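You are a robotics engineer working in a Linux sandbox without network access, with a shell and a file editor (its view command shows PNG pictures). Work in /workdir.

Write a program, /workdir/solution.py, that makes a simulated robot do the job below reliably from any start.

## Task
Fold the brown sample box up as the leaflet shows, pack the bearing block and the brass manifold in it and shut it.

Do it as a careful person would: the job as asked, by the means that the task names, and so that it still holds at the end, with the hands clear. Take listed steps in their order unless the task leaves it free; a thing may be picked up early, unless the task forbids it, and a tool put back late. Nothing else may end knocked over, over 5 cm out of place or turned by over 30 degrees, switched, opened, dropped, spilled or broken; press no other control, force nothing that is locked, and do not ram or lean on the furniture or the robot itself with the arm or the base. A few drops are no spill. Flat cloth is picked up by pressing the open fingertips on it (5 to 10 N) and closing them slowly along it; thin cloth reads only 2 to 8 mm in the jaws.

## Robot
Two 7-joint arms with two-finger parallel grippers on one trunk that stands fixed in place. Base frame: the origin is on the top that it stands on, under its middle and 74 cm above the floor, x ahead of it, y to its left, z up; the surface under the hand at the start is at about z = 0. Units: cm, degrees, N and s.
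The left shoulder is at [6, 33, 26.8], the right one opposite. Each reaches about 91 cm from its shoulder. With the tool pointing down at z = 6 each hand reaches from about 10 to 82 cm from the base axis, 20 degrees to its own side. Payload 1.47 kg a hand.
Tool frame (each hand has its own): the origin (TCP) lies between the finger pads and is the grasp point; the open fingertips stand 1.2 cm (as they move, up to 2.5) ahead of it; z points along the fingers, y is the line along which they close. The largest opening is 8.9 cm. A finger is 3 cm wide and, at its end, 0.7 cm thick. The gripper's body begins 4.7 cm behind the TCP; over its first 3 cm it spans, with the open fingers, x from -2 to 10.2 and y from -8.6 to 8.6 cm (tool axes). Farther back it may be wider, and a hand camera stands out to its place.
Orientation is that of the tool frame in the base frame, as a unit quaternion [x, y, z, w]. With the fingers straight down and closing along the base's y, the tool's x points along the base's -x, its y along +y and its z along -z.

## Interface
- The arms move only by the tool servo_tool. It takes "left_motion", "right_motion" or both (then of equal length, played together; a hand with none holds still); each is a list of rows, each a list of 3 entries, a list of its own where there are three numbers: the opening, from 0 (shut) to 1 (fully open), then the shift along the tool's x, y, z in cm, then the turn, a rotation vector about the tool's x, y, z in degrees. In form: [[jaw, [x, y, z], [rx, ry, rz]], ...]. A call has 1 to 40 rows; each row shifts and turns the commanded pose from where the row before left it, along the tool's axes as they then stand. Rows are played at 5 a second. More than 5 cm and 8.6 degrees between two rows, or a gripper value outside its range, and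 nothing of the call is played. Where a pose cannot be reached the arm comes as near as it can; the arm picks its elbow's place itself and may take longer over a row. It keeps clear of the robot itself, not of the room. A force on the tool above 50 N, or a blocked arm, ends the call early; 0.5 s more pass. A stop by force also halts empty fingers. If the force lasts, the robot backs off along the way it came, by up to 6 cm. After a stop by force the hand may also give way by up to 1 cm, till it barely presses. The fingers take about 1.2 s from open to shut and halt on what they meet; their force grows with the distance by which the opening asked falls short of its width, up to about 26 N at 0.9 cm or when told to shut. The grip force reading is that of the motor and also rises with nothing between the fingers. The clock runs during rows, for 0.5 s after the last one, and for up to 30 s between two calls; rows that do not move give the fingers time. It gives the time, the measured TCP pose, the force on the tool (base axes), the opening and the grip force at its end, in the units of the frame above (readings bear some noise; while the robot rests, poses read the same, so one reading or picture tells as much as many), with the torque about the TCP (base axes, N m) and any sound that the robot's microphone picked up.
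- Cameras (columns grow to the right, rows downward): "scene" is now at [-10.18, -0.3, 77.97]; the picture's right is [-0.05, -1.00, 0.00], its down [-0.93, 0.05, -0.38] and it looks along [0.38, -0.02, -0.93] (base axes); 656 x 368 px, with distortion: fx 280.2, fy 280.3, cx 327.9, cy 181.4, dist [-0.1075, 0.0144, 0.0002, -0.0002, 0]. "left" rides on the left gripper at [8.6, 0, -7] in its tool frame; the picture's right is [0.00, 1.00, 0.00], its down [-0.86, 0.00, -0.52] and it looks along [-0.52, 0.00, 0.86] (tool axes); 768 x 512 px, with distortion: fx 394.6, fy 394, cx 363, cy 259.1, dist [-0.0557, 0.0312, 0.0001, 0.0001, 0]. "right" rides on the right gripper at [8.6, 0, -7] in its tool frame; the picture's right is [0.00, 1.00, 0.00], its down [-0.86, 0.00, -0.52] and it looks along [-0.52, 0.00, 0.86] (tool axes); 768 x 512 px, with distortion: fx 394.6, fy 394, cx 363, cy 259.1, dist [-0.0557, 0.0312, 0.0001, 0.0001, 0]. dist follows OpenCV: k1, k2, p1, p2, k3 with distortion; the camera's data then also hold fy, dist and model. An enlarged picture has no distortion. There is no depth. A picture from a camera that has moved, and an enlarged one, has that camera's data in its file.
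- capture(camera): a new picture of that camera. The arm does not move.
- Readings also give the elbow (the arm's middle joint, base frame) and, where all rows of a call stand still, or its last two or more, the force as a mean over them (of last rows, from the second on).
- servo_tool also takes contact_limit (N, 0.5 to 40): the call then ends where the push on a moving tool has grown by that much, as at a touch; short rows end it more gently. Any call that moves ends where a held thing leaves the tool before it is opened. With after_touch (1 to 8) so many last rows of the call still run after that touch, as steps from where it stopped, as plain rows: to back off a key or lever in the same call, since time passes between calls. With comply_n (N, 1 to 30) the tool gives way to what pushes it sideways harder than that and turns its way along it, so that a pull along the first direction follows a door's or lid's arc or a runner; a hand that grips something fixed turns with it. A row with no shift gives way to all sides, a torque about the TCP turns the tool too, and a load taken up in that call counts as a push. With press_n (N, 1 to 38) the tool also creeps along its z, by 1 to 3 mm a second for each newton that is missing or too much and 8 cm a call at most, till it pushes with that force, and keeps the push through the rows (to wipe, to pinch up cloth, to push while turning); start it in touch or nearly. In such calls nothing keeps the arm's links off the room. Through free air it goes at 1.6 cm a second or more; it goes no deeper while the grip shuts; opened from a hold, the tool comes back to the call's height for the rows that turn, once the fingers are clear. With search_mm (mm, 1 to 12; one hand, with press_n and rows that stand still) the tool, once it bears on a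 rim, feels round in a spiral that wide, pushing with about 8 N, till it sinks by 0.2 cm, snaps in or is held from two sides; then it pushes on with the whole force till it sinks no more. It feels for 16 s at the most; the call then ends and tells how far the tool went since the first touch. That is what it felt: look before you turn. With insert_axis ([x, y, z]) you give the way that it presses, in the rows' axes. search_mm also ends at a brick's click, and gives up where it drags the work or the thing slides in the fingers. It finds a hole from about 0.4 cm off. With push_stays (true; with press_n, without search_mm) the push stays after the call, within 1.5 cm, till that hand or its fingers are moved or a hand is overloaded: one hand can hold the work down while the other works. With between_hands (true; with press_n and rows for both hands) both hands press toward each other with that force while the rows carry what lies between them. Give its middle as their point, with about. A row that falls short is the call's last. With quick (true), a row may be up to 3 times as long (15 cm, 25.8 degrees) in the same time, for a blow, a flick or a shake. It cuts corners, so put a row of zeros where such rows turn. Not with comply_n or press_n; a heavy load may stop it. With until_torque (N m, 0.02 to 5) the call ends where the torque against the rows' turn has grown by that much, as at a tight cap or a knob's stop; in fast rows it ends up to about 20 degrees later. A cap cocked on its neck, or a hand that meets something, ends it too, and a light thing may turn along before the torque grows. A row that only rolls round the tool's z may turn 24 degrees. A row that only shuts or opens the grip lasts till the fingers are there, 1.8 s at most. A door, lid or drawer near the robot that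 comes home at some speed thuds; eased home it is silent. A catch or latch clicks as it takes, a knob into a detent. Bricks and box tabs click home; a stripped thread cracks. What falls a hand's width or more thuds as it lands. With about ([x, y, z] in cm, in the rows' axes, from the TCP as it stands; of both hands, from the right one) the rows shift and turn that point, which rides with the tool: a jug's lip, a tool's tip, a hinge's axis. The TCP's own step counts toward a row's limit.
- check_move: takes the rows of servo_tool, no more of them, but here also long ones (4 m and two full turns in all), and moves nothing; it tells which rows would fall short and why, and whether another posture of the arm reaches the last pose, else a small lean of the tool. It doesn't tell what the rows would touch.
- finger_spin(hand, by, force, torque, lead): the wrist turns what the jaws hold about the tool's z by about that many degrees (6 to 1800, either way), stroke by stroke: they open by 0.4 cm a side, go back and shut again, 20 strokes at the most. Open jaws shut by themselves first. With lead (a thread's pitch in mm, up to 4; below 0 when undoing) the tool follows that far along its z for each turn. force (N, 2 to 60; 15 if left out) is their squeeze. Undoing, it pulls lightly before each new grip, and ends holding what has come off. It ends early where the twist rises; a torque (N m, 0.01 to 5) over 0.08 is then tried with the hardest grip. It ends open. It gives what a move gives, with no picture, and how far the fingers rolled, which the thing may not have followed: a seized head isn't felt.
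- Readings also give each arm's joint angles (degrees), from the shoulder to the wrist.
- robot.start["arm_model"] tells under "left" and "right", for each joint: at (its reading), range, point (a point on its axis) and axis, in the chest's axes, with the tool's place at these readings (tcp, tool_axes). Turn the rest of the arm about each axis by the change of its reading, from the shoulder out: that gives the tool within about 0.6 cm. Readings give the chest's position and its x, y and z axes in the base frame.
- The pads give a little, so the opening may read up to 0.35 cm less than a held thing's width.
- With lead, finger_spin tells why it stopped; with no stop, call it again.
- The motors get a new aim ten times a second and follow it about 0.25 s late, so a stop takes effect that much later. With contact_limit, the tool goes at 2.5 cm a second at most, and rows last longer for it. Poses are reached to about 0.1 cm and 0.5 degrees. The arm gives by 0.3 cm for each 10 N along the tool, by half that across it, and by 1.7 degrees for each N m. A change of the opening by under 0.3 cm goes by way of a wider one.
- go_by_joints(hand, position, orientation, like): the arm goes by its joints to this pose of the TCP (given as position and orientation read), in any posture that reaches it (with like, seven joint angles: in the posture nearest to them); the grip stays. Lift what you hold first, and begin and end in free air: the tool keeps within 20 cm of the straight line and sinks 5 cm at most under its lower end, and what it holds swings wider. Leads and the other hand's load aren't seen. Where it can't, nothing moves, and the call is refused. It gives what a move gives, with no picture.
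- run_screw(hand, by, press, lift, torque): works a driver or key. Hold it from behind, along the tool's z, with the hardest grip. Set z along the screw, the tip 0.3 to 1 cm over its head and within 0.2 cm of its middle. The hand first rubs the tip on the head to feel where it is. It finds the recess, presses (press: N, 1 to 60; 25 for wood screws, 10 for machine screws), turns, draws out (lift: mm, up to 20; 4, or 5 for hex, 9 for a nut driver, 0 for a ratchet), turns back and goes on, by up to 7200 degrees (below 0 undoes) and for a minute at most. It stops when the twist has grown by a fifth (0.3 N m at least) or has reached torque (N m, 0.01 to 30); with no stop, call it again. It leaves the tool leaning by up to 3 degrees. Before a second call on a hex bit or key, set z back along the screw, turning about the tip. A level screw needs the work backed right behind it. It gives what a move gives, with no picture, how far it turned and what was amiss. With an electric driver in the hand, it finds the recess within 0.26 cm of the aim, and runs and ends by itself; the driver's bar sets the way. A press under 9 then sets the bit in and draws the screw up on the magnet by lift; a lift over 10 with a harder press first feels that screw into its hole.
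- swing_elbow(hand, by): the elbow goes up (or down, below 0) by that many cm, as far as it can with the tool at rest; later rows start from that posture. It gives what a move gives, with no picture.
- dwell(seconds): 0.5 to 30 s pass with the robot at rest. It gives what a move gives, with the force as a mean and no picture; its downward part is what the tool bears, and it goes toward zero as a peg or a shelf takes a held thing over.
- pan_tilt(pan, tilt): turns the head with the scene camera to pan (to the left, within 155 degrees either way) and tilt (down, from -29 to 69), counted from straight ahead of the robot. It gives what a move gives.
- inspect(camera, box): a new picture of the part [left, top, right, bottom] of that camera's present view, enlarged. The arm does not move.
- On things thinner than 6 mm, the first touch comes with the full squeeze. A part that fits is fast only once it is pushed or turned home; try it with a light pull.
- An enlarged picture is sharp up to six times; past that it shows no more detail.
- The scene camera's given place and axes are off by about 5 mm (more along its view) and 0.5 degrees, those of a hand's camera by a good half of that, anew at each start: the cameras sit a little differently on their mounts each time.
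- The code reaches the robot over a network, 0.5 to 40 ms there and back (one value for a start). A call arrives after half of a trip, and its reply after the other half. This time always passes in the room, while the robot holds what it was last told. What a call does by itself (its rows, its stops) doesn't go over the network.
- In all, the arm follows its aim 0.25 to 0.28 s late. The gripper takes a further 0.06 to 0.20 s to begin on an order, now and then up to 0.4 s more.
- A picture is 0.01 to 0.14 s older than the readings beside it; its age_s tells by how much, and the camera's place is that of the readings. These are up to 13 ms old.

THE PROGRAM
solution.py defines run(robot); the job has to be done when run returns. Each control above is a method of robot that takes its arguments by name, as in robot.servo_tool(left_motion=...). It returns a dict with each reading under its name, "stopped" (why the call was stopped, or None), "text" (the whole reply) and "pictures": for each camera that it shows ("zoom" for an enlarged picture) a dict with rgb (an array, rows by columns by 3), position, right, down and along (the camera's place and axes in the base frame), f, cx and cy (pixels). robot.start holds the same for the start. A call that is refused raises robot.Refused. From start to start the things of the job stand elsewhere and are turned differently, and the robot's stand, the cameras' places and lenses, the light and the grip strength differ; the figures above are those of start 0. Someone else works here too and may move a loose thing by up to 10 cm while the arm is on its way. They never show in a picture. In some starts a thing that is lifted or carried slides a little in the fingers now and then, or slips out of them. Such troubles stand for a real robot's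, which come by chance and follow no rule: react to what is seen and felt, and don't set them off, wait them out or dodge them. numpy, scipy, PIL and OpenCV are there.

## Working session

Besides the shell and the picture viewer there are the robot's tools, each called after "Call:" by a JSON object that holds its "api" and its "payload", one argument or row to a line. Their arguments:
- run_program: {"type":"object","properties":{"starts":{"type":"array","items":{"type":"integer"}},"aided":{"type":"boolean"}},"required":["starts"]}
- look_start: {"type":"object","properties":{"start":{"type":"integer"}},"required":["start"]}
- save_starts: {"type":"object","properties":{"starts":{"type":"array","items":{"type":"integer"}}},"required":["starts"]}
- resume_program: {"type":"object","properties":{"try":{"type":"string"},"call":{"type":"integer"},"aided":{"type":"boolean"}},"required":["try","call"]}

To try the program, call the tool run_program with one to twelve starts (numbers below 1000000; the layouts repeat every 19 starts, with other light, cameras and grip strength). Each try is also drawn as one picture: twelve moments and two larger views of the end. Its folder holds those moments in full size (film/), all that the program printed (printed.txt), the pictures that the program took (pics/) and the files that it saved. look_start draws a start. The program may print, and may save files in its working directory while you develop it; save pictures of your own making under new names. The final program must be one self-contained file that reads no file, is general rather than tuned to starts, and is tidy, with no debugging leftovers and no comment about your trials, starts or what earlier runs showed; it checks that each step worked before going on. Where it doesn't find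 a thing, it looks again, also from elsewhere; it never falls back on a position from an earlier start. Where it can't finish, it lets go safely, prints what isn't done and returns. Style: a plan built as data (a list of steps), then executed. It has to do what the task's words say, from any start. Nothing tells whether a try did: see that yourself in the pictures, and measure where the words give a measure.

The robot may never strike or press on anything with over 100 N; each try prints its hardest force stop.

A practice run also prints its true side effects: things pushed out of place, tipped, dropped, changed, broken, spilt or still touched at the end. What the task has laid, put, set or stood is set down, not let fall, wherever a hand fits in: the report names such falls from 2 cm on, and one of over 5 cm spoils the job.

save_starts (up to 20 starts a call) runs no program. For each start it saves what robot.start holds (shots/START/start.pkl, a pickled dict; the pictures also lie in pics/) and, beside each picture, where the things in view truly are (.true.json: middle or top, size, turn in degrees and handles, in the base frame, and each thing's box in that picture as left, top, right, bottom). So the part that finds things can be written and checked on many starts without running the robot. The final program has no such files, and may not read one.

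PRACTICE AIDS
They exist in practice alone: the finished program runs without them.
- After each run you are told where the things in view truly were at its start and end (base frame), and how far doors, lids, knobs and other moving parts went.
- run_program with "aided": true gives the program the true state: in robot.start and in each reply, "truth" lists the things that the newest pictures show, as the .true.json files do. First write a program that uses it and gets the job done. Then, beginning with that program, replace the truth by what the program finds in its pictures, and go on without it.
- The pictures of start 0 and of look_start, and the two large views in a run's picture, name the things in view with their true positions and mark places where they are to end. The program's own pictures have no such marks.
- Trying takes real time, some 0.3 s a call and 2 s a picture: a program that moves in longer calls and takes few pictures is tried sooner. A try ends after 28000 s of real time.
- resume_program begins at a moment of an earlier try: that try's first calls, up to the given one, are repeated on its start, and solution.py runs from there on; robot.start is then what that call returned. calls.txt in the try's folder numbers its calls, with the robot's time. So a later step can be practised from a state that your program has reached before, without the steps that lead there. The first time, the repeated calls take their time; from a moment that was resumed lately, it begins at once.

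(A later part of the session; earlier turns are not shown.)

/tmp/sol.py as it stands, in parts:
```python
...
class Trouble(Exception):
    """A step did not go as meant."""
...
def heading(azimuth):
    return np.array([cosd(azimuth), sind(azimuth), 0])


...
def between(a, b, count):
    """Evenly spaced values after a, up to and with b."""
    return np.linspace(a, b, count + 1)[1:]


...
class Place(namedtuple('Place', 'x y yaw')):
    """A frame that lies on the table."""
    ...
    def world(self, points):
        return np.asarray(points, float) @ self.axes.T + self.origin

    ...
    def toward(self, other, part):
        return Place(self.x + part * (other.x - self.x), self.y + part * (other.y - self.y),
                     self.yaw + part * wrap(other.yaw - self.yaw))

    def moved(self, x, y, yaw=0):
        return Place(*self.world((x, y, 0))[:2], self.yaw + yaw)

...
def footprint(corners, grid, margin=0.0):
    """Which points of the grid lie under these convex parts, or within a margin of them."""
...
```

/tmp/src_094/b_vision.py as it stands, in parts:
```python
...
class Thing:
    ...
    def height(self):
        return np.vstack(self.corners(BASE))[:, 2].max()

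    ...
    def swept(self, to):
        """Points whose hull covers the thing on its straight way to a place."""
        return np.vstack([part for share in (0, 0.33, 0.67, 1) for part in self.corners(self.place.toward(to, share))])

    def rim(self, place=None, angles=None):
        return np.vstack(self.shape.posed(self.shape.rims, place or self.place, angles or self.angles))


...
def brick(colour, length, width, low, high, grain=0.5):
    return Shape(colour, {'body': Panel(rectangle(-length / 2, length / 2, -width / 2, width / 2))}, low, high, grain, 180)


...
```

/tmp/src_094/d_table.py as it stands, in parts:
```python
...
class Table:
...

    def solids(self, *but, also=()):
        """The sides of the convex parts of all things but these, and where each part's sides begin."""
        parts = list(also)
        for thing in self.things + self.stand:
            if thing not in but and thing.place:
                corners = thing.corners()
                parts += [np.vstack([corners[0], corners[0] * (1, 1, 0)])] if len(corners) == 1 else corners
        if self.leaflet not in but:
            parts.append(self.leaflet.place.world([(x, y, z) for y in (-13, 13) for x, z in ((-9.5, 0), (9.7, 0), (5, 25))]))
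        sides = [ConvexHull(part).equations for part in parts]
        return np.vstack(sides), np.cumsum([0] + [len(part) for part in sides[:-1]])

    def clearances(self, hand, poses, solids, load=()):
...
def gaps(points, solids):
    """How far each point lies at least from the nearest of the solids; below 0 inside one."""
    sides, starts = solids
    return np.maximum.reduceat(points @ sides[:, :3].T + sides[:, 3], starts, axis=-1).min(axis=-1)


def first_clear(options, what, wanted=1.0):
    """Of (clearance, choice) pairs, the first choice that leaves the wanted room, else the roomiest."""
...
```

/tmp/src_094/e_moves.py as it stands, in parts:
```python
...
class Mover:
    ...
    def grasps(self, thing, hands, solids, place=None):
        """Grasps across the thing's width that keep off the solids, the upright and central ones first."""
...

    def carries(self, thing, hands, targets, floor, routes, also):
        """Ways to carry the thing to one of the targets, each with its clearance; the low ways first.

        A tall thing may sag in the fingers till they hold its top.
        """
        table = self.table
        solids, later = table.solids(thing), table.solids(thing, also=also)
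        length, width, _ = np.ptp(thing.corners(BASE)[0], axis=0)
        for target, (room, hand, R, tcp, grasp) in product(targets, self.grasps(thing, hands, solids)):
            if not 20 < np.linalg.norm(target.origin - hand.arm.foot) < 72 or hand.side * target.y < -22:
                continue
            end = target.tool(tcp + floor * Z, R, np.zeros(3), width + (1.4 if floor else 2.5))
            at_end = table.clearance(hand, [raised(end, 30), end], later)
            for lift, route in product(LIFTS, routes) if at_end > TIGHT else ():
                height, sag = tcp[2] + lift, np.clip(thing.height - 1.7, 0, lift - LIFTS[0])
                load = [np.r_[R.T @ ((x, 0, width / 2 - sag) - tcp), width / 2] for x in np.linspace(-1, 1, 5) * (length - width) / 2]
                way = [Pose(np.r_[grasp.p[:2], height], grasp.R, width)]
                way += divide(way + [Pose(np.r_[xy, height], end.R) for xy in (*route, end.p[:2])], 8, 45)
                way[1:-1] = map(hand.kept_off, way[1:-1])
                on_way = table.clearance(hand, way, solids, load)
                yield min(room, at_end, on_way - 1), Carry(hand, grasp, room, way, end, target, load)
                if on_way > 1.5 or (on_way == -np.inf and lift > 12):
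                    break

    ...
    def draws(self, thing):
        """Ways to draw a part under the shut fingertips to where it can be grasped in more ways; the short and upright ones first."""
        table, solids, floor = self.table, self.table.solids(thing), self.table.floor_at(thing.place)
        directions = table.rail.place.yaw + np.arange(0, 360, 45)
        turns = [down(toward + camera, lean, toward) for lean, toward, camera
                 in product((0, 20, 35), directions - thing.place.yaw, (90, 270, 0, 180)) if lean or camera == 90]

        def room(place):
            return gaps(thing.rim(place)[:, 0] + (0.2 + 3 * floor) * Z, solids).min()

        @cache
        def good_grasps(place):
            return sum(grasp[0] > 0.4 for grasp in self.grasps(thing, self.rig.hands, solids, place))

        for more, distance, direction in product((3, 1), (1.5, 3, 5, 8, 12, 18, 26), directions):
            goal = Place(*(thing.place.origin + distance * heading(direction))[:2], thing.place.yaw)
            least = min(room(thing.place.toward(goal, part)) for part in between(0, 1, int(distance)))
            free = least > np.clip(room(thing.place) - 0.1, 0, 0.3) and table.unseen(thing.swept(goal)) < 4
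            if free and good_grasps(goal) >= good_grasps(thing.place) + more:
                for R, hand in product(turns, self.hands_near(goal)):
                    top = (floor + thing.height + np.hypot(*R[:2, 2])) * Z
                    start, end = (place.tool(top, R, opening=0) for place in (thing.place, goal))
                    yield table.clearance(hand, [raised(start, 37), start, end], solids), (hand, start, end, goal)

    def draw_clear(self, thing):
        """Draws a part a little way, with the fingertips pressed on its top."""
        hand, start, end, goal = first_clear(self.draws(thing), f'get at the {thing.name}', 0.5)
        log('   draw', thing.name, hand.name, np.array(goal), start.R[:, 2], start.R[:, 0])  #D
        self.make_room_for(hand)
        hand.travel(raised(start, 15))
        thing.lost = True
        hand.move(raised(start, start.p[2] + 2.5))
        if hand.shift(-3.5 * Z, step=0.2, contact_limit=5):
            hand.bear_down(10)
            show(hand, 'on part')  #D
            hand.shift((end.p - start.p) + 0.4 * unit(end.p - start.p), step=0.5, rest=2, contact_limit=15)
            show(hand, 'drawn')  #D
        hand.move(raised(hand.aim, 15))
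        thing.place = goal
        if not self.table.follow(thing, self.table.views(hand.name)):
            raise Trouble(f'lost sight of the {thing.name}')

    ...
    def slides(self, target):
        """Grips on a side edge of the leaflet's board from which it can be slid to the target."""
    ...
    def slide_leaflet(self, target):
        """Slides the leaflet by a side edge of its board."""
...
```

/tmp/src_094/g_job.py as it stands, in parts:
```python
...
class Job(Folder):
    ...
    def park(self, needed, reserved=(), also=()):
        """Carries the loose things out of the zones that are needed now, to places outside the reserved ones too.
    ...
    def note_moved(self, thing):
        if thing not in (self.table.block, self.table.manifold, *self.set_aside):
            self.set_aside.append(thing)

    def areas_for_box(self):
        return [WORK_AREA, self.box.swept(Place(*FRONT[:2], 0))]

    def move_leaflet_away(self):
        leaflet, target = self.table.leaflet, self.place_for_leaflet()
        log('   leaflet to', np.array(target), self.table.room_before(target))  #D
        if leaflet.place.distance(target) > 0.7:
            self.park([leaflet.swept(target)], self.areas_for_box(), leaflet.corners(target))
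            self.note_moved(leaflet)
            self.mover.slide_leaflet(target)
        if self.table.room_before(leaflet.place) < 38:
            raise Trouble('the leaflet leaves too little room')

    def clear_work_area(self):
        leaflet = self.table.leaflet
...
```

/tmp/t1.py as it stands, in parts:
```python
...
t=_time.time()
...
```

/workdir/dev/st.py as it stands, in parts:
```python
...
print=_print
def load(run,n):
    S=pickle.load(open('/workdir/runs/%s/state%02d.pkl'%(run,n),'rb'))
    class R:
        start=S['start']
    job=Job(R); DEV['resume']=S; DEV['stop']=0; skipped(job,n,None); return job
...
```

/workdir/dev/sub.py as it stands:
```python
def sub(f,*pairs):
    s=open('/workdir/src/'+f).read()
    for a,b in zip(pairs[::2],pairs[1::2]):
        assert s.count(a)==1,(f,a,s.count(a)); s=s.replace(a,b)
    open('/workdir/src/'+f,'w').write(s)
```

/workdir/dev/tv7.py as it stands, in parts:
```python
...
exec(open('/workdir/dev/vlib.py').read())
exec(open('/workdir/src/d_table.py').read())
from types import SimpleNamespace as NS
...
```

View /tmp/packed_094.png

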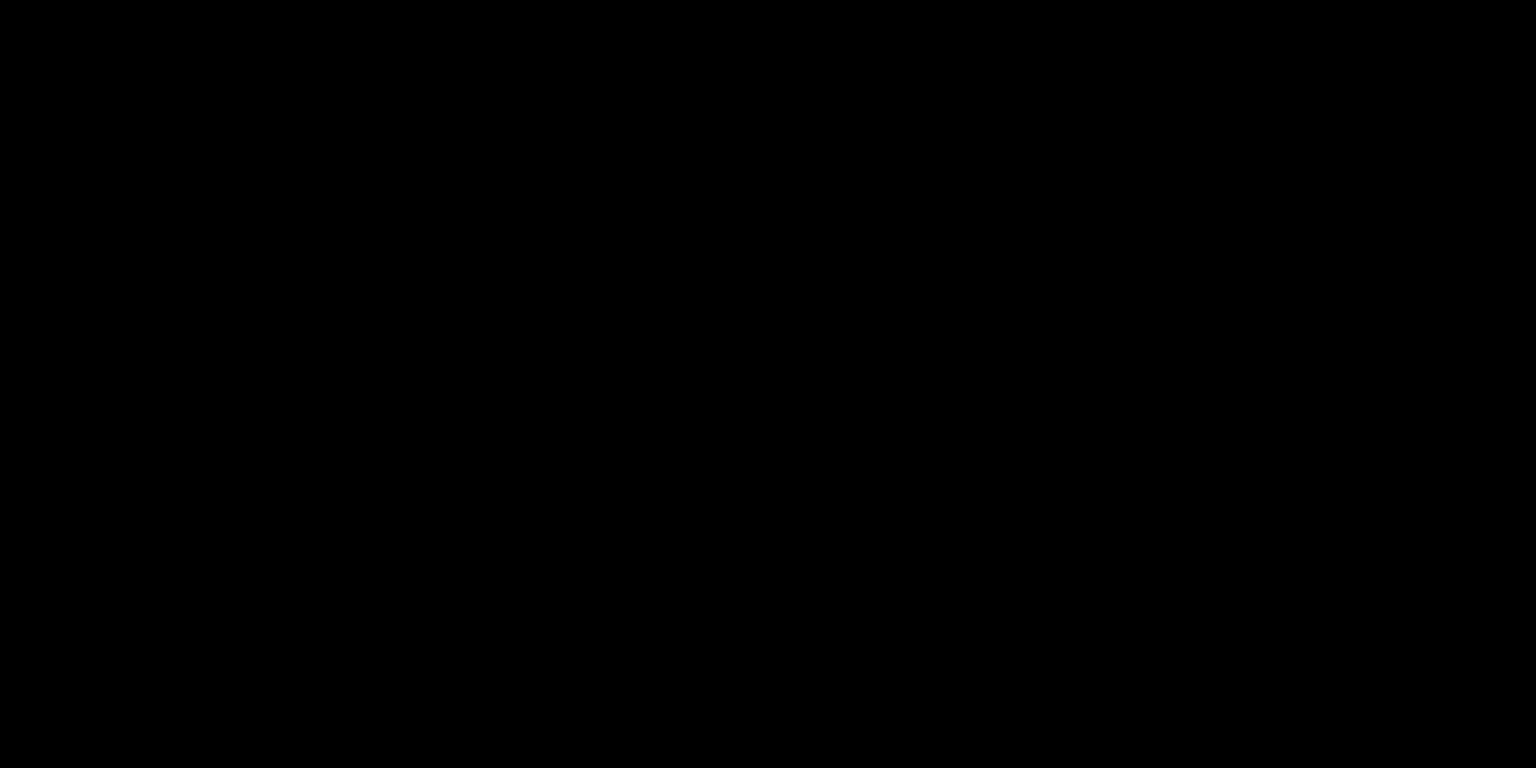

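```bash
cd /workdir; ls -la runs/094_start210/pics | tail -44 | awk '{print $5,$9}' | grep png; cat runs/094_start210/pics/$(ls runs/094_start210/pics | grep json | tail -1); tail -130 runs/094_start210/calls.txt | cut -c1-110 | grep -n capture; python -c "
from PIL import Image
import glob
f=sorted(glob.glob('runs/094_start210/pics/*_left.png'))[-1]
print(Image.open(f).size, Image.open(f).mode)"
```

```text
472883 551_left.png
472712 561_left.png
474837 571_left.png
475417 582_left.png
473709 590_left.png
478560 598_left.png
476004 604_left.png
434308 605_right.png
472698 621_left.png
442178 622_right.png
410604 628_right.png
425057 637_right.png
417698 647_left.png
450864 656_left.png
470618 669_left.png
435513 670_right.png
499215 698_left.png
455602 699_right.png
426216 706_left.png
301345 707_scene.png
308388 712_scene.png
309610 719_scene.png
{"position": [-9.41, -0.01, 78.61], "right": [-0.0017, -1.0, 0.0], "down": [-0.8833, 0.0015, -0.4687], "along": [0.4687, -0.0008, -0.8833], "f": 280.5, "cx": 327.9, "cy": 181.4, "fy": 280.6, "dist": [-0.1075, 0.0144, 0.0002, -0.0002, 0], "model": "radial", "age_s": 0.088}3:544 892.6 s capture
11:552 911.6 s capture
16:557 920.3 s capture
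17:558 920.3 s capture
33:574 953.5 s capture
34:575 953.5 s capture
40:581 966.6 s capture
48:589 984.6 s capture
58:599 1001.4 s capture
66:607 1021.9 s capture
79:620 1038.9 s capture
80:621 1039.0 s capture
107:648 1095.0 s capture
108:649 1095.0 s capture
115:656 1114.9 s capture
116:657 1115.0 s capture
121:662 1123.6 s capture
128:669 1134.9 s capture
(768, 512) RGB
```

```bash
cd /workdir; cat > /tmp/packed.py <<'E'
import sys,glob,re,json,os
import numpy as np, cv2
from PIL import Image, ImageDraw
run=sys.argv[1]
out=[]
for d in sorted(glob.glob(f'runs/{run}_start*')):
    fs=sorted(glob.glob(d+'/pics/*_left.png')+glob.glob(d+'/pics/*_right.png'), key=lambda f:int(os.path.basename(f).split('_')[0]))[::-1]
    best=None
    for f in fs[:30]:
        im=np.array(Image.open(f).convert('RGB'))
        hsv=cv2.cvtColor(cv2.GaussianBlur(im,(5,5),0),cv2.COLOR_RGB2HSV)
        m=(hsv[...,0]>17)&(hsv[...,0]<36)&(hsv[...,1]>165)&(hsv[...,2]>60)
        m=cv2.morphologyEx(m.astype(np.uint8),cv2.MORPH_OPEN,np.ones((5,5),np.uint8))
        if m.sum()>500:
            best=f;break
    best=best or fs[min(6,len(fs)-1)]
    c=Image.open(best).convert('RGB').resize((384,256))
    ImageDraw.Draw(c).text((5,5),d[-8:]+' '+os.path.basename(best),fill='yellow')
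    out.append(c)
S=Image.new('RGB',(384*4,256*3))
for i,c in enumerate(out): S.paste(c,((i%4)*384,(i//4)*256))
S.save(f'/tmp/packed_{run}.png')
fs=sorted(glob.glob(f'runs/{run}_start210/pics/*_left.png')+glob.glob(f'runs/{run}_start210/pics/*_right.png'), key=lambda f:int(os.path.basename(f).split('_')[0]))[-12:]
S=Image.new('RGB',(384*4,256*3))
for i,f in enumerate(fs):
    c=Image.open(f).convert('RGB').resize((384,256)); ImageDraw.Draw(c).text((5,5),os.path.basename(f),fill='yellow'); S.paste(c,((i%4)*384,(i//4)*256))
S.save('/tmp/p210.png')
E
python /tmp/packed.py 094
```

```text
(no output)
```

View /tmp/p210.png

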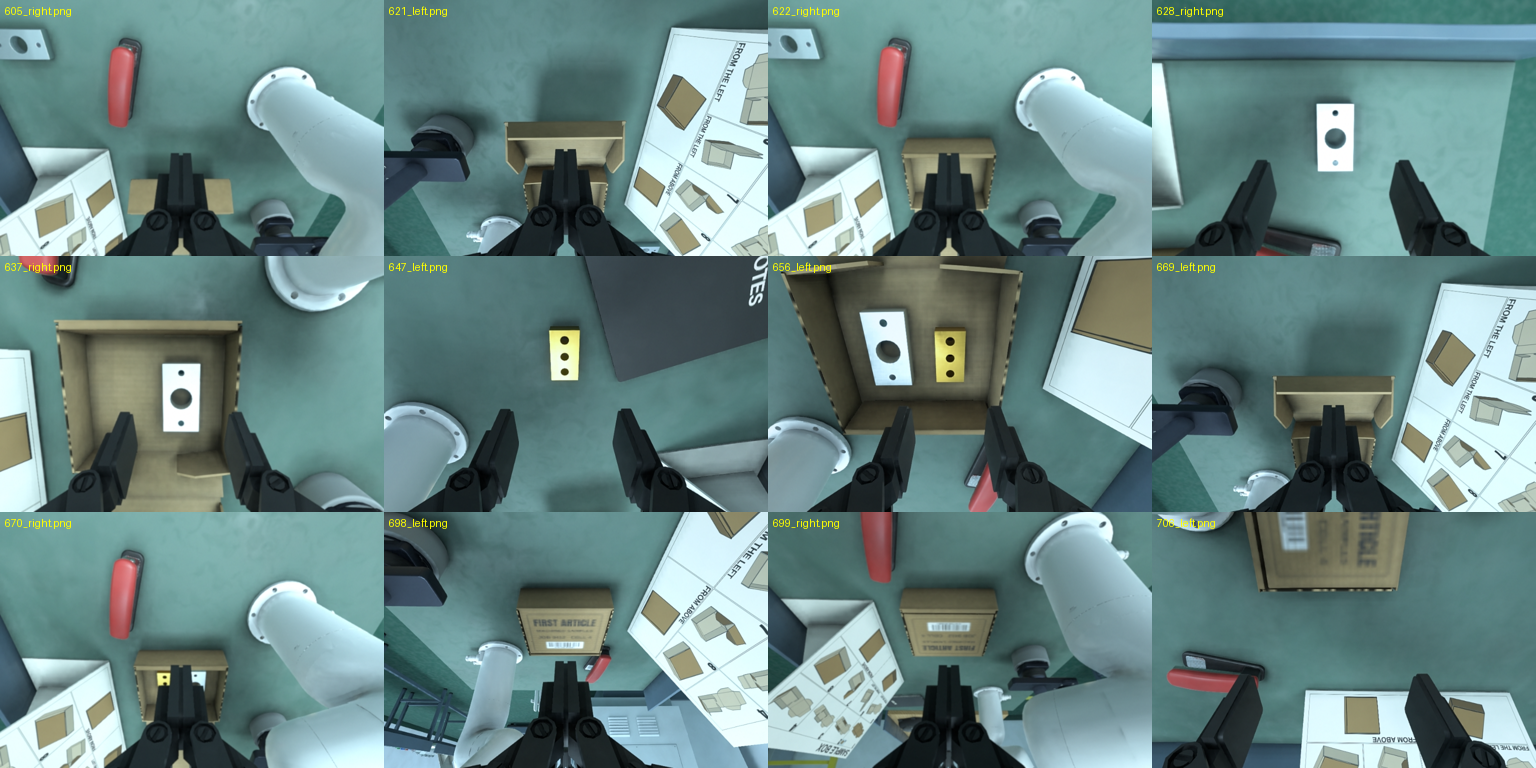

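View /tmp/packed_094.png

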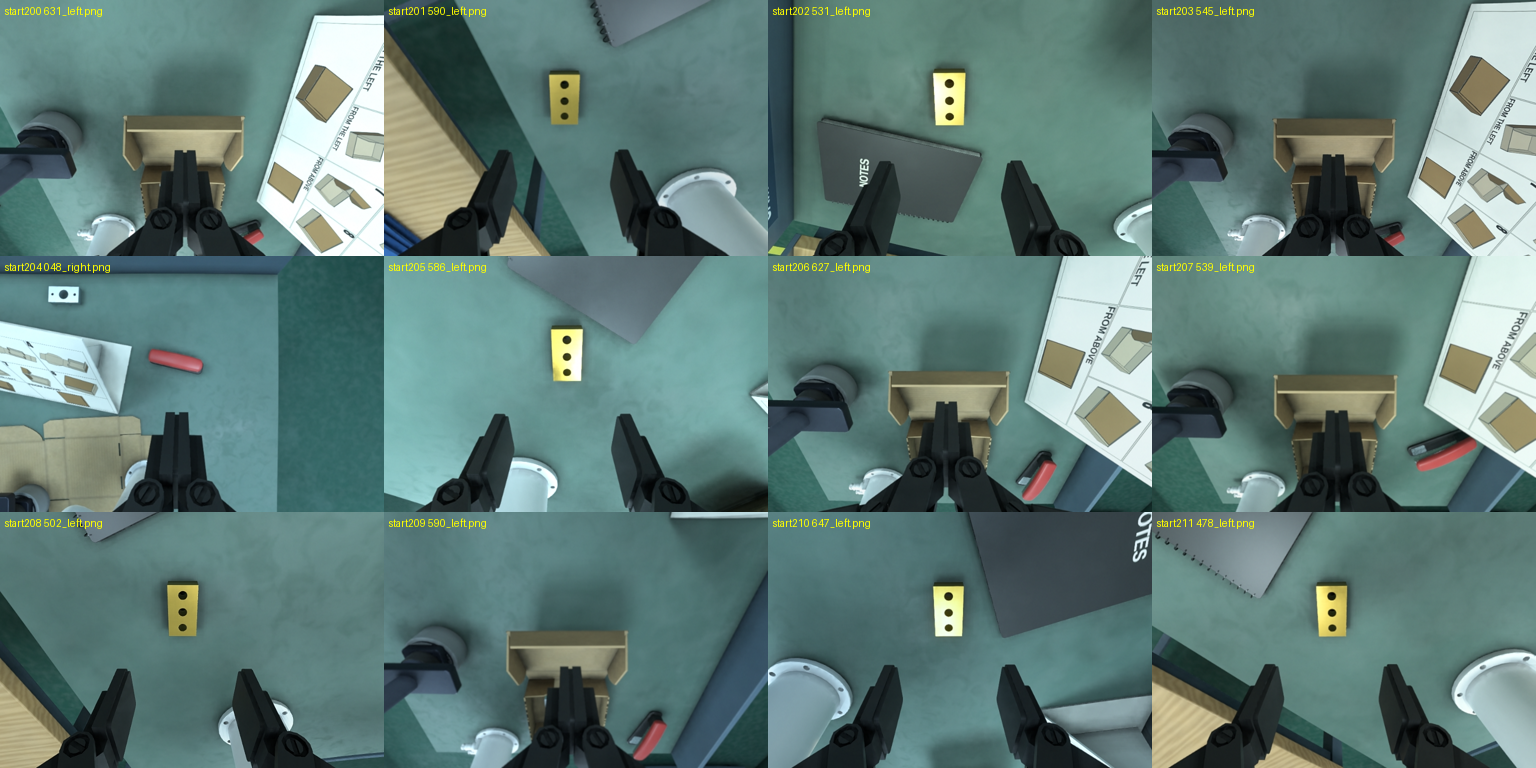

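```bash
cd /workdir; cat > /tmp/packed.py <<'E'
import sys,glob,re,json,os
from PIL import Image, ImageDraw
run=sys.argv[1]
out=[]
num=lambda f:int(os.path.basename(f).split('_')[0])
for d in sorted(glob.glob(f'runs/{run}_start*')):
    fs=sorted(glob.glob(d+'/pics/*_left.png')+glob.glob(d+'/pics/*_right.png'), key=num)
    pairs=[i for i in range(len(fs)-1) if num(fs[i+1])==num(fs[i])+1]
    # the pair that looks at the shut box is taken from low down, leaning; the packed view is the single picture before the pair before it
    shut=[i for i in pairs if json.load(open(fs[i][:-4]+'.json'))['position'][2]<40]
    k=shut[-1] if shut else pairs[-1]
    j=k-1
    while j>0 and (j in pairs or j-1 in pairs): j-=1
    for f in (fs[j],fs[k+1]):
        c=Image.open(f).convert('RGB').resize((256,171))
        ImageDraw.Draw(c).text((5,5),d[-8:]+' '+os.path.basename(f),fill='yellow')
        out.append(c)
S=Image.new('RGB',(256*6,171*4))
for i,c in enumerate(out): S.paste(c,((i%6)*256,(i//6)*171))
S.save(f'/tmp/packed_{run}.png')
E
python /tmp/packed.py 094
```

```text
(no output)
```

View /tmp/packed_094.png

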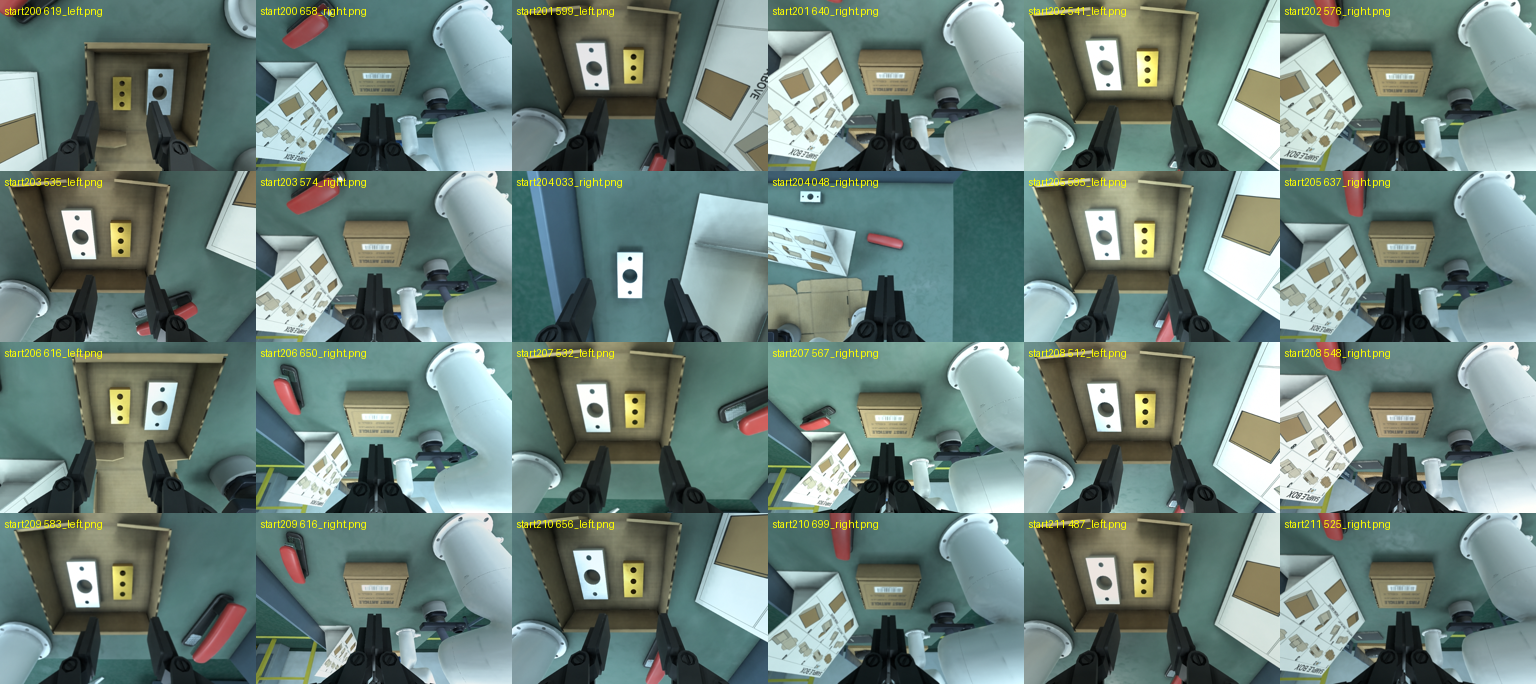

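```bash
cd /workdir; cat dev/st.py; grep -n "class Thing" -A75 src/b_vision.py | head -130; grep -n "^LEAFLET" -B3 -A14 src/b_vision.py; grep -n "class Place" -A62 src/a_geom.py; grep -n "def footprint" -A14 src/*.py
```

```text
"""Loads a state of a run into a Job without a robot."""
import os,sys
os.makedirs('/tmp/dry',exist_ok=True); os.chdir('/tmp/dry')
exec(open('/tmp/sol.py').read())
print=_print
def load(run,n):
    S=pickle.load(open('/workdir/runs/%s/state%02d.pkl'%(run,n),'rb'))
    class R:
        start=S['start']
    job=Job(R); DEV['resume']=S; DEV['stop']=0; skipped(job,n,None); return job
def view(job,run,k):
    f='/workdir/runs/%s/p%02d'%(run,k); d=pickle.load(open(f+'.pkl','rb')); d['rgb']=cv2.imread(f+'.png')[...,::-1]
    return View(job.table.cameras[d['camera']],d)
38:class Thing:
39-    """A shape where it was last seen; home is where it was first found, and lost whether it may since have gone elsewhere.
40-
41-    A thing that has fallen from the fingers may lie on its side, which is another shape.
42-    """
43-
44-    def __init__(self, name, shape, angles=(), place=None, on_side=None):
45-        self.name, self.shape, self.angles = name, shape, dict(angles)
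46-        self.place = self.home = place
47-        self.ways_up = [shape, on_side] if on_side else [shape]
48-        self.lost = self.fallen = False
49-
50-    @property
51-    def height(self):
52-        return np.vstack(self.corners(BASE))[:, 2].max()
53-
54-    def corners(self, place=None):
55-        return self.shape.posed(self.shape.corners, place or self.place, self.angles)
56-
57-    def swept(self, to):
58-        """Points whose hull covers the thing on its straight way to a place."""
59-        return np.vstack([part for share in (0, 0.33, 0.67, 1) for part in self.corners(self.place.toward(to, share))])
60-
61-    def rim(self, place=None, angles=None):
62-        return np.vstack(self.shape.posed(self.shape.rims, place or self.place, angles or self.angles))
63-
64-
65-def blank_panels():
66-    panels = {
67-        'bottom': Panel(rectangle(-8.65, 8.65, -8.15, 8.15), None, (0, 8.15), -90),
68-        'front': Panel(rectangle(-8.45, 8.45, -13.7, -8.15), 'bottom', (0, -8.15), -90),
69-        'strip': Panel(rectangle(-8.35, 8.35, -14.4, -13.7), 'front', (0, -13.7), -90),
70-        'inner': Panel([(-7.95, -19.6), (7.95, -19.6), (8.3, -14.4), (-8.3, -14.4)], 'strip', (0, -14.4), -90),
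71-        'back': Panel(rectangle(-8.1, 8.1, 8.15, 13.7), None, (0, 8.15), 90),
72-        'lid': Panel(rectangle(-8.2, 8.2, 13.7, 28.9), 'back', (0, 13.7), 90),
73-        'flap': Panel([(-7.55, 28.9), (7.55, 28.9), (6.4, 33.4), (-6.4, 33.4)], 'lid', (0, 28.9), 90)}
74-    ear = np.array([(8.8, 7.85), (13.75, 7.85), (13.75, 12), (12.75, 13.9), (8.8, 13.9)])
75-    wing = np.array([(8.2, 14.4), (10.2, 15.3), (11.9, 17.3), (12.65, 19.5), (12.65, 26.4), (8.2, 28.1)])
76-    for side, s in (('far', 1), ('near', -1)):
77-        panels[f'{side} wall'] = Panel(rectangle(8.65 * s, 13.9 * s, -8.1, 8.1), 'bottom', (8.65 * s, 0), 90 - 90 * s)
78-        panels[f'{side} tab'] = Panel(rectangle(3.1 * s, 6.3 * s, -19.9, -17.5), 'inner')
79-        panels[f'{side} wing'] = Panel(wing * (s, 1), 'lid', (8.2 * s, 0), 90 - 90 * s)
80-        for end, e in (('back', 1), ('front', -1)):
81-            panels[f'{side} {end} ear'] = Panel(ear * (s, e), f'{side} wall', (0, 7.85 * e), 90 * e)
82-    return panels
83-
84-
85-def brick(colour, length, width, low, high, grain=0.5):
86-    return Shape(colour, {'body': Panel(rectangle(-length / 2, length / 2, -width / 2, width / 2))}, low, high, grain, 180)
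87-
88-
89-CARD = 0.3
90-AGREED = 0.7                     # share of a silhouette that has to agree with the views
91-BLANK = Shape('card', blank_panels(), 0, CARD, 1.1)
92-BLOCK, BLOCK_ON_SIDE = brick('pale', 8.4, 4.4, 0, 1.7), brick('pale', 8.4, 1.7, 0, 4.4)
93-MANIFOLD, MANIFOLD_ON_SIDE = brick('pale', 6.0, 3.2, 0, 1.7), brick('pale', 6.0, 1.7, 0, 3.2)
94-STAPLER = brick('red', 13.8, 3.4, 3.4, 4.9, 0.6)
95-RAIL = brick('blue', 1.0, 100, 0, 8, 1.0)
96-LEAFLET = Shape('pale', {'foot': Panel(rectangle(-9.5, 9.7, -21, 21)),
97-                         'board': Panel(rectangle(-9.5, 21, -21, 21), 'foot', (-9.5, 0))}, 0, CARD, 1.4)
98-POST = brick('pale', 10, 9, 0, 70, 5)
99-FOOT = Shape('pale', {'body': Panel([7 * heading(azimuth)[:2] for azimuth in range(0, 360, 45)])}, 0, 20, 3)
100-
101-
102-# ---------------------------------------------------------------- seeing
103-
104-def ramp(value, zero, one):
105-    return np.clip((value - zero) / (one - zero), 0, 1)
106-
107-
108-def sample(image, pixels):
109-    u, v = (np.float32(np.atleast_2d(pixels[..., i])) for i in (0, 1))
110-    return cv2.remap(image, u, v, cv2.INTER_LINEAR).reshape(pixels.shape[:-1])
111-
112-
113-class Camera:
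93-MANIFOLD, MANIFOLD_ON_SIDE = brick('pale', 6.0, 3.2, 0, 1.7), brick('pale', 6.0, 1.7, 0, 3.2)
94-STAPLER = brick('red', 13.8, 3.4, 3.4, 4.9, 0.6)
95-RAIL = brick('blue', 1.0, 100, 0, 8, 1.0)
96:LEAFLET = Shape('pale', {'foot': Panel(rectangle(-9.5, 9.7, -21, 21)),
97-                         'board': Panel(rectangle(-9.5, 21, -21, 21), 'foot', (-9.5, 0))}, 0, CARD, 1.4)
98-POST = brick('pale', 10, 9, 0, 70, 5)
99-FOOT = Shape('pale', {'body': Panel([7 * heading(azimuth)[:2] for azimuth in range(0, 360, 45)])}, 0, 20, 3)
100-
101-
102-# ---------------------------------------------------------------- seeing
103-
104-def ramp(value, zero, one):
105-    return np.clip((value - zero) / (one - zero), 0, 1)
106-
107-
108-def sample(image, pixels):
109-    u, v = (np.float32(np.atleast_2d(pixels[..., i])) for i in (0, 1))
110-    return cv2.remap(image, u, v, cv2.INTER_LINEAR).reshape(pixels.shape[:-1])
132:class Place(namedtuple('Place', 'x y yaw')):
133-    """A frame that lies on the table."""
134-
135-    @property
136-    def origin(self):
137-        return np.array([self.x, self.y, 0.0])
138-
139-    @property
140-    def axes(self):
141-        c, s = cosd(self.yaw), sind(self.yaw)
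142-        return np.array([[c, -s, 0], [s, c, 0], [0, 0, 1]])
143-
144-    def world(self, points):
145-        return np.asarray(points, float) @ self.axes.T + self.origin
146-
147-    def local(self, points):
148-        return (np.asarray(points, float) - self.origin) @ self.axes
149-
150-    def tool(self, point, R, tool_point=TIP, opening=None):
151-        """The pose that brings a point of the tool, turned as R, to a point of this frame."""
152-        R = self.axes @ R
153-        return Pose(self.world(point) - R @ tool_point, R, opening)
154-
155-    def toward(self, other, part):
156-        return Place(self.x + part * (other.x - self.x), self.y + part * (other.y - self.y),
157-                     self.yaw + part * wrap(other.yaw - self.yaw))
158-
159-    def moved(self, x, y, yaw=0):
160-        return Place(*self.world((x, y, 0))[:2], self.yaw + yaw)
161-
162-    def near(self, other, distance, angle):
163-        return self.distance(other) < distance and abs(wrap(self.yaw - other.yaw)) < angle
164-
165-    def distance(self, other):
166-        return np.hypot(self.x - other.x, self.y - other.y)
167-
168-    def around(self, distance):
169-        return self.x - distance, self.x + distance, self.y - distance, self.y + distance
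170-
171-
172-BASE = Place(0, 0, 0)
173-
174-
175-def rectangle(x0, x1, y0, y1):
176-    return [(x0, y0), (x1, y0), (x1, y1), (x0, y1)]
177-
178-
179-def at_height(points, z):
180-    return np.array([(x, y, z) for x, y in points], float)
181-
182-
183-def footprint(corners, grid, margin=0.0):
184-    """Which points of the grid lie under these convex parts, or within a margin of them."""
185-    covered = np.zeros(grid.shape[:-1], bool)
186-    for part in corners:
187-        sides = ConvexHull(part[:, :2], qhull_options='QJ').equations
188-        covered |= (grid[..., :2] @ sides[:, :2].T + sides[:, 2]).max(axis=-1) < margin
189-    return covered
190-
191-
192-def grid_of(x0, x1, y0, y1, pitch):
193-    x, y = np.meshgrid(np.arange(x0, x1, pitch), np.arange(y0, y1, pitch), indexing='ij')
194-    return np.dstack([x, y, 0 * x])
src/a_geom.py:183:def footprint(corners, grid, margin=0.0):
src/a_geom.py-184-    """Which points of the grid lie under these convex parts, or within a margin of them."""
src/a_geom.py-185-    covered = np.zeros(grid.shape[:-1], bool)
src/a_geom.py-186-    for part in corners:
src/a_geom.py-187-        sides = ConvexHull(part[:, :2], qhull_options='QJ').equations
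src/a_geom.py-188-        covered |= (grid[..., :2] @ sides[:, :2].T + sides[:, 2]).max(axis=-1) < margin
src/a_geom.py-189-    return covered
src/a_geom.py-190-
src/a_geom.py-191-
src/a_geom.py-192-def grid_of(x0, x1, y0, y1, pitch):
src/a_geom.py-193-    x, y = np.meshgrid(np.arange(x0, x1, pitch), np.arange(y0, y1, pitch), indexing='ij')
src/a_geom.py-194-    return np.dstack([x, y, 0 * x])
src/a_geom.py-195-
src/a_geom.py-196-
```

```bash
cd /workdir; nproc; sed -n 1,37p src/b_vision.py; cat dev/sub.py; for n in 01 20; do ls runs/09[0-3]*/state$n.pkl runs/08[5-9]*/state$n.pkl 2>/dev/null | sed 's/runs\///; s/\/state.*//' | awk -F'_start' '{printf "%s(%d) ", $0, $2%19}'; echo; echo; done
```

```text
2
# ---------------------------------------------------------------- the things

Panel = namedtuple('Panel', 'outline parent hinge out', defaults=[None, (0, 0), 0])


class Shape:
    """Flat convex panels of one colour. Each hinges on its parent and lies toward the azimuth out when flat."""

    def __init__(self, colour, panels, low, high, grain, period=360):
        self.colour, self.panels, self.grain, self.period = colour, panels, grain, period
        self.corners, self.rims, self.within, self.without = {}, {}, {}, {}
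        for name, panel in panels.items():
            self.corners[name] = np.vstack([at_height(panel.outline, z) for z in (low, high)])
            ends = at_height(panel.outline, 0)
            rim = [(a + part * (b - a), unit(b - a)) for a, b in zip(ends, np.roll(ends, 1, axis=0))
                   for part in np.linspace(0, 1, int(np.linalg.norm(b - a) / (0.7 * grain)) + 2)[1:-1]]
            points, along = np.array(rim).transpose(1, 0, 2)
            self.rims[name] = np.stack([points + low * Z, points + high * Z, points + low * Z + 0.1 * along], axis=1)
            outward = np.cross(along, Z)
            outward *= grain * np.sign(((points - ends.mean(axis=0)) * outward).sum(axis=1, keepdims=True))
            self.within[name] = np.vstack([points - outward + z * Z for z in (low, high)])
            self.without[name] = np.vstack([points + 1.3 * outward + z * Z for z in (low, high)])
        for name, points in self.without.items():
            self.without[name] = points[~footprint(self.corners.values(), points, grain / 2)]

    def posed(self, parts, place, angles):
        """Points given for each flat panel, where they lie with the hinges at these angles."""
        frames = {None: (place.axes, place.origin)}
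        for name, panel in self.panels.items():
            R, shift = frames[panel.parent]
            if angles.get(name):
                hinge, swing = np.r_[panel.hinge, CARD / 2], turn(heading(panel.out - 90), angles[name])
                R, shift = R @ swing, shift + R @ (hinge - swing @ hinge)
            frames[name] = R, shift
        return [parts[name] @ frames[name][0].T + frames[name][1] for name in parts]


def sub(f,*pairs):
    s=open('/workdir/src/'+f).read()
    for a,b in zip(pairs[::2],pairs[1::2]):
        assert s.count(a)==1,(f,a,s.count(a)); s=s.replace(a,b)
    open('/workdir/src/'+f,'w').write(s)
086_start19(0) 086_start22(3) 086_start23(4) 086_start32(13) 086_start34(15) 086_start44(6) 086_start45(7) 086_start48(10) 087_start40(2) 087_start41(3) 087_start46(8) 087_start47(9) 087_start49(11) 087_start50(12) 087_start52(14) 087_start54(16) 087_start55(17) 087_start61(4) 087_start64(7) 089_start40(2) 089_start41(3) 089_start44(6) 089_start46(8) 089_start47(9) 089_start49(11) 089_start50(12) 089_start52(14) 089_start54(16) 089_start55(17) 089_start61(4) 089_start64(7) 090_start57(0) 090_start58(1) 090_start59(2) 090_start60(3) 090_start62(5) 090_start67(10) 090_start68(11) 090_start70(13) 090_start72(15) 090_start75(18) 090_start82(6) 090_start83(7) 092_start101(6) 092_start102(7) 092_start103(8) 092_start104(9) 092_start105(10) 092_start106(11) 092_start107(12) 092_start109(14) 092_start111(16) 092_start112(17) 092_start96(1) 092_start99(4) 093_start105(10) 093_start124(10) 093_start128(14) 093_start143(10) 

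086_start19(0) 086_start22(3) 086_start23(4) 086_start32(13) 086_start34(15) 086_start44(6) 086_start45(7) 086_start48(10) 087_start40(2) 087_start47(9) 087_start49(11) 087_start50(12) 087_start54(16) 087_start55(17) 087_start61(4) 087_start64(7) 089_start40(2) 089_start41(3) 089_start44(6) 089_start46(8) 089_start47(9) 089_start49(11) 089_start50(12) 089_start52(14) 089_start54(16) 089_start55(17) 089_start61(4) 089_start64(7) 090_start57(0) 090_start59(2) 090_start60(3) 090_start62(5) 090_start67(10) 090_start70(13) 090_start72(15) 090_start75(18) 090_start82(6) 090_start83(7) 092_start101(6) 092_start102(7) 092_start103(8) 092_start104(9) 092_start106(11) 092_start107(12) 092_start109(14) 092_start111(16) 092_start112(17) 092_start96(1) 
```

```bash
cd /workdir; cat > /tmp/e1.py <<'E'
exec(open('dev/sub.py').read())
sub('b_vision.py',
'''    def swept(self, to):
        """Points whose hull covers the thing on its straight way to a place."""
        return np.vstack([part for share in (0, 0.33, 0.67, 1) for part in self.corners(self.place.toward(to, share))])
''',
'''    def swept(self, to, start=None):
        """Points whose hull covers the thing on its straight way to a place."""
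        return np.vstack([part for share in (0, 0.33, 0.67, 1) for part in self.corners((start or self.place).toward(to, share))])
''')
sub('d_table.py',
'''    def solids(self, *but, also=()):
        """The sides of the convex parts of all things but these, and where each part's sides begin."""
        parts = list(also)
        for thing in self.things + self.stand:
            if thing not in but and thing.place:
                corners = thing.corners()
                parts += [np.vstack([corners[0], corners[0] * (1, 1, 0)])] if len(corners) == 1 else corners
        if self.leaflet not in but:
            parts.append(self.leaflet.place.world([(x, y, z) for y in (-13, 13) for x, z in ((-9.5, 0), (9.7, 0), (5, 25))]))
        sides = [ConvexHull(part).equations for part in parts]
        return np.vstack(sides), np.cumsum([0] + [len(part) for part in sides[:-1]])
''',
'''    def parts(self, thing, place):
        """The corners of the convex parts that the thing fills at a place."""
        corners = thing.corners(place)
        if thing is self.leaflet:
            return [*corners, place.world(LEAFLET_PROP)]
        return [np.vstack([corners[0], corners[0] * (1, 1, 0)])] if len(corners) == 1 else corners

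    def solids(self, *but, also=()):
        """The sides of the convex parts of all things but these, and where each part's sides begin."""
        others = [thing for thing in self.things + self.stand if thing not in but and thing.place]
        sides = [ConvexHull(part).equations for parts in (also, *(self.parts(thing, thing.place) for thing in others)) for part in parts]
        return np.vstack(sides), np.cumsum([0] + [len(part) for part in sides[:-1]])

    def free_to_slide(self, thing, goal, height=0.2):
        """Whether the thing's way to the goal leads over bare table and clear of all that reaches this height."""
        solids, parts = self.solids(thing), np.linspace(0, 1, round(thing.place.distance(goal)) + 1)
        now, *later = (gaps(thing.rim(thing.place.toward(goal, part))[:, 0] + height * Z, solids).min() for part in parts)
        return min(later) > np.clip(now - 0.1, 0, 0.3) and self.unseen(thing.swept(goal)) < 4
''')
sub('b_vision.py',
'''POST = brick(''', '''LEAFLET_PROP = [(x, y, z) for y in (-13, 13) for x, z in ((-9.5, 0), (9.7, 0), (5, 25))]
POST = brick(''')
sub('e_moves.py',
'''    def carries(self, thing, hands,''',
'''    def good_grasps(self, thing, solids, place=None):
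        return sum(room > 0.4 for room, *_ in self.grasps(thing, self.rig.hands, solids, place))

    def carries(self, thing, hands,''',
'''
        def room(place):
            return gaps(thing.rim(place)[:, 0] + (0.2 + 3 * floor) * Z, solids).min()

        @cache
        def good_grasps(place):
            return sum(grasp[0] > 0.4 for grasp in self.grasps(thing, self.rig.hands, solids, place))

        for more''',
'''        good_grasps = cache(lambda place: self.good_grasps(thing, solids, place))
        for more''',
'''            least = min(room(thing.place.toward(goal, part)) for part in between(0, 1, int(distance)))
            free = least > np.clip(room(thing.place) - 0.1, 0, 0.3) and table.unseen(thing.swept(goal)) < 4
            if free and good_grasps(goal) >= good_grasps(thing.place) + more:
''',
'''            if table.free_to_slide(thing, goal, 0.2 + 3 * floor) and good_grasps(goal) >= good_grasps(thing.place) + more:
''',
'''    def draw_clear(self, thing):
        """Draws a part a little way, with the fingertips pressed on its top."""
        hand, start, end, goal = first_clear(self.draws(thing), f'get at the {thing.name}', 0.5)
''',
'''    def sidesteps(self, thing):
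        """Places for the leaflet that leave more ways to grasp a part and a free way home; the nearest first."""
        table, leaflet = self.table, self.table.leaflet
        wanted, unseen = self.good_grasps(thing, table.solids(thing)) + 2, table.unseen(leaflet.swept(leaflet.home))
        for distance, direction in product((3, 6, 10, 15, 21), range(0, 360, 45)):
            place = leaflet.place.moved(*(distance * heading(direction))[:2])
            way_home, solids = leaflet.swept(leaflet.home, place), table.solids(thing, leaflet, also=table.parts(leaflet, place))
            blocked = footprint([way_home], table.stapler.rim()[:, 0], 0.3).any() or table.unseen(way_home) > unseen + 4
            if not blocked and table.free_to_slide(leaflet, place) and self.good_grasps(thing, solids) >= wanted:
                yield max(room for room, _ in self.slides(place)), place

    def draw_clear(self, thing):
        """Draws a part a little way, with the fingertips pressed on its top; where it can't, the leaflet gives way for the next try."""
        try:
            hand, start, end, goal = first_clear(self.draws(thing), f'get at the {thing.name}', 0.5)
        except NoWay:
            self.slide_leaflet(first_clear(self.sidesteps(thing), f'get at the {thing.name}', 0.5))
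            raise Trouble(f'the leaflet kept the hands from the {thing.name}') from None
''')
sub('g_job.py',
'''            self.park([leaflet.swept(target)], self.areas_for_box(), leaflet.corners(target))
            self.note_moved(leaflet)
            self.mover.slide_leaflet(target)
''',
'''            self.park([leaflet.swept(target)], [*self.areas_for_box(), leaflet.swept(leaflet.home, target)], leaflet.corners(target))
            self.mover.slide_leaflet(target)
''',
'''            raise Trouble('the leaflet leaves too little room')
''',
'''            raise Trouble('the leaflet leaves too little room')
        self.note_moved(leaflet)
''')
E
python /tmp/e1.py; grep -n "def between" -A4 src/*.py; python dev/build.py out=/tmp/sol.py
cat > /tmp/t204.py <<'E'
exec(open('/workdir/dev/st.py').read())
import time
job=load('093_start128',1); t=job.table; m=job.mover
print(t.leaflet.place,t.block.place,t.stapler.place,t.box.place)
t.block.place=Place(58.2,-9.8,t.block.place.yaw)
print(t.block.place, m.good_grasps(t.block,t.solids(t.block)))
t0=time.time()
for r,p in m.sidesteps(t.block): print('%.2f'%r,np.round(p,1),time.time()-t0)
E
python /tmp/t204.py
```

```text
src/a_geom.py:100:def between(a, b, count):
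src/a_geom.py-101-    """Evenly spaced values after a, up to and with b."""
src/a_geom.py-102-    return np.linspace(a, b, count + 1)[1:]
src/a_geom.py-103-
src/a_geom.py-104-
1999 lines
Place(x=np.float64(38.64902942745406), y=np.float64(-6.193475584619853), yaw=np.float64(-11.758333497916762)) Place(x=np.float64(56.52889605012299), y=np.float64(-14.897360253088022), yaw=np.float64(87.14614982055795)) Place(x=np.float64(39.71165611952518), y=np.float64(-40.61017426631939), yaw=np.float64(78.20150213961246)) Place(x=np.float64(10.056584640182825), y=np.float64(-17.95839695409113), yaw=np.float64(2.875989689498998))
Place(x=58.2, y=-9.8, yaw=np.float64(87.14614982055795)) 0
```

```bash
cd /workdir; cat > /tmp/t204.py <<'E'
exec(open('/workdir/dev/st.py').read())
import time
job=load('093_start128',1); t=job.table; m=job.mover; leaflet=t.leaflet; thing=t.block
t.block.place=Place(58.2,-9.8,t.block.place.yaw)
print(t.unseen(leaflet.swept(leaflet.home)))
for distance, direction in product((3, 6, 10, 15, 21), range(0, 360, 45)):
    place = leaflet.place.moved(*(distance * heading(direction))[:2])
    way_home, solids = leaflet.swept(leaflet.home, place), t.solids(thing, leaflet, also=t.parts(leaflet, place))
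    so=t.solids(leaflet)
    print(distance,direction,footprint([way_home], t.stapler.rim()[:, 0], 0.3).any(), t.unseen(way_home), t.free_to_slide(leaflet, place), [round(gaps(leaflet.rim(leaflet.place.toward(place,k))[:,0]+0.2*Z,so).min(),1) for k in (0,.5,1)], m.good_grasps(thing, solids))
im=np.uint8(t.bare)*120
for th in t.things+t.stand: im[footprint(th.corners(),t.grid)]=255
cv2.imwrite('/tmp/bare.png',cv2.resize(im[::-1,::-1],None,fx=6,fy=6,interpolation=0))
E
python /tmp/t204.py
```

```text
0
3 0 False 0 True [np.float64(1.0), np.float64(2.4), np.float64(3.8)] 0
3 45 False 0 True [np.float64(1.0), np.float64(2.3), np.float64(3.6)] 0
3 90 False 0 True [np.float64(1.0), np.float64(1.4), np.float64(1.8)] 0
3 135 False 0 False [np.float64(1.0), np.float64(0.2), np.float64(-0.1)] 0
3 180 False 0 False [np.float64(1.0), np.float64(-0.1), np.float64(-0.1)] 0
3 225 False 0 False [np.float64(1.0), np.float64(-0.1), np.float64(-0.1)] 0
3 270 False 0 True [np.float64(1.0), np.float64(0.6), np.float64(0.4)] 0
3 315 False 0 True [np.float64(1.0), np.float64(1.8), np.float64(2.5)] 0
6 0 False 0 True [np.float64(1.0), np.float64(3.8), np.float64(1.3)] 0
6 45 False 0 True [np.float64(1.0), np.float64(3.6), np.float64(2.8)] 0
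6 90 False 0 True [np.float64(1.0), np.float64(1.8), np.float64(2.5)] 0
6 135 False 0 False [np.float64(1.0), np.float64(-0.1), np.float64(-0.1)] 0
6 180 False 0 False [np.float64(1.0), np.float64(-0.1), np.float64(-0.1)] 0
6 225 False 0 False [np.float64(1.0), np.float64(-0.1), np.float64(-0.1)] 0
6 270 True 0 False [np.float64(1.0), np.float64(0.4), np.float64(-0.2)] 0
6 315 False 0 True [np.float64(1.0), np.float64(2.5), np.float64(1.3)] 0
10 0 False 0 False [np.float64(1.0), np.float64(2.2), np.float64(-0.2)] 0
10 45 False 0 True [np.float64(1.0), np.float64(3.4), np.float64(0.4)] 0
10 90 False 0 True [np.float64(1.0), np.float64(2.3), np.float64(3.5)] 0
10 135 False 0 False [np.float64(1.0), np.float64(-0.1), np.float64(-0.6)] 0
10 180 False 0 False [np.float64(1.0), np.float64(-0.1), np.float64(-0.1)] 0
10 225 False 0 False [np.float64(1.0), np.float64(-0.1), np.float64(-0.1)] 0
10 270 True 0 False [np.float64(1.0), np.float64(-0.1), np.float64(-0.2)] 0
10 315 True 0 False [np.float64(1.0), np.float64(2.0), np.float64(-0.2)] 0
15 0 False 7 False [np.float64(1.0), np.float64(-0.0), np.float64(-0.2)] 0
15 45 False 0 False [np.float64(1.0), np.float64(1.8), np.float64(-0.2)] 0
15 90 False 0 True [np.float64(1.0), np.float64(2.9), np.float64(4.3)] 0
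15 135 False 0 False [np.float64(1.0), np.float64(-0.1), np.float64(-0.3)] 0
15 180 False 0 False [np.float64(1.0), np.float64(-0.1), np.float64(-0.1)] 0
15 225 False 0 False [np.float64(1.0), np.float64(-0.1), np.float64(-0.1)] 0
15 270 True 5 False [np.float64(1.0), np.float64(-0.2), np.float64(-0.2)] 0
15 315 True 0 False [np.float64(1.0), np.float64(0.3), np.float64(-0.2)] 0
21 0 False 140 False [np.float64(1.0), np.float64(-0.2), np.float64(-0.2)] 0
21 45 False 50 False [np.float64(1.0), np.float64(-0.0), np.float64(-0.2)] 0
21 90 False 21 False [np.float64(1.0), np.float64(3.6), np.float64(4.5)] 0
21 135 False 0 False [np.float64(1.0), np.float64(-0.5), np.float64(-0.1)] 0
21 180 False 0 False [np.float64(1.0), np.float64(-0.1), np.float64(-0.1)] 0
21 225 False 8 False [np.float64(1.0), np.float64(-0.1), np.float64(-1.9)] 0
21 270 True 21 False [np.float64(1.0), np.float64(-0.2), np.float64(-0.1)] 0
21 315 True 0 False [np.float64(1.0), np.float64(-0.2), np.float64(-1.0)] 0
```

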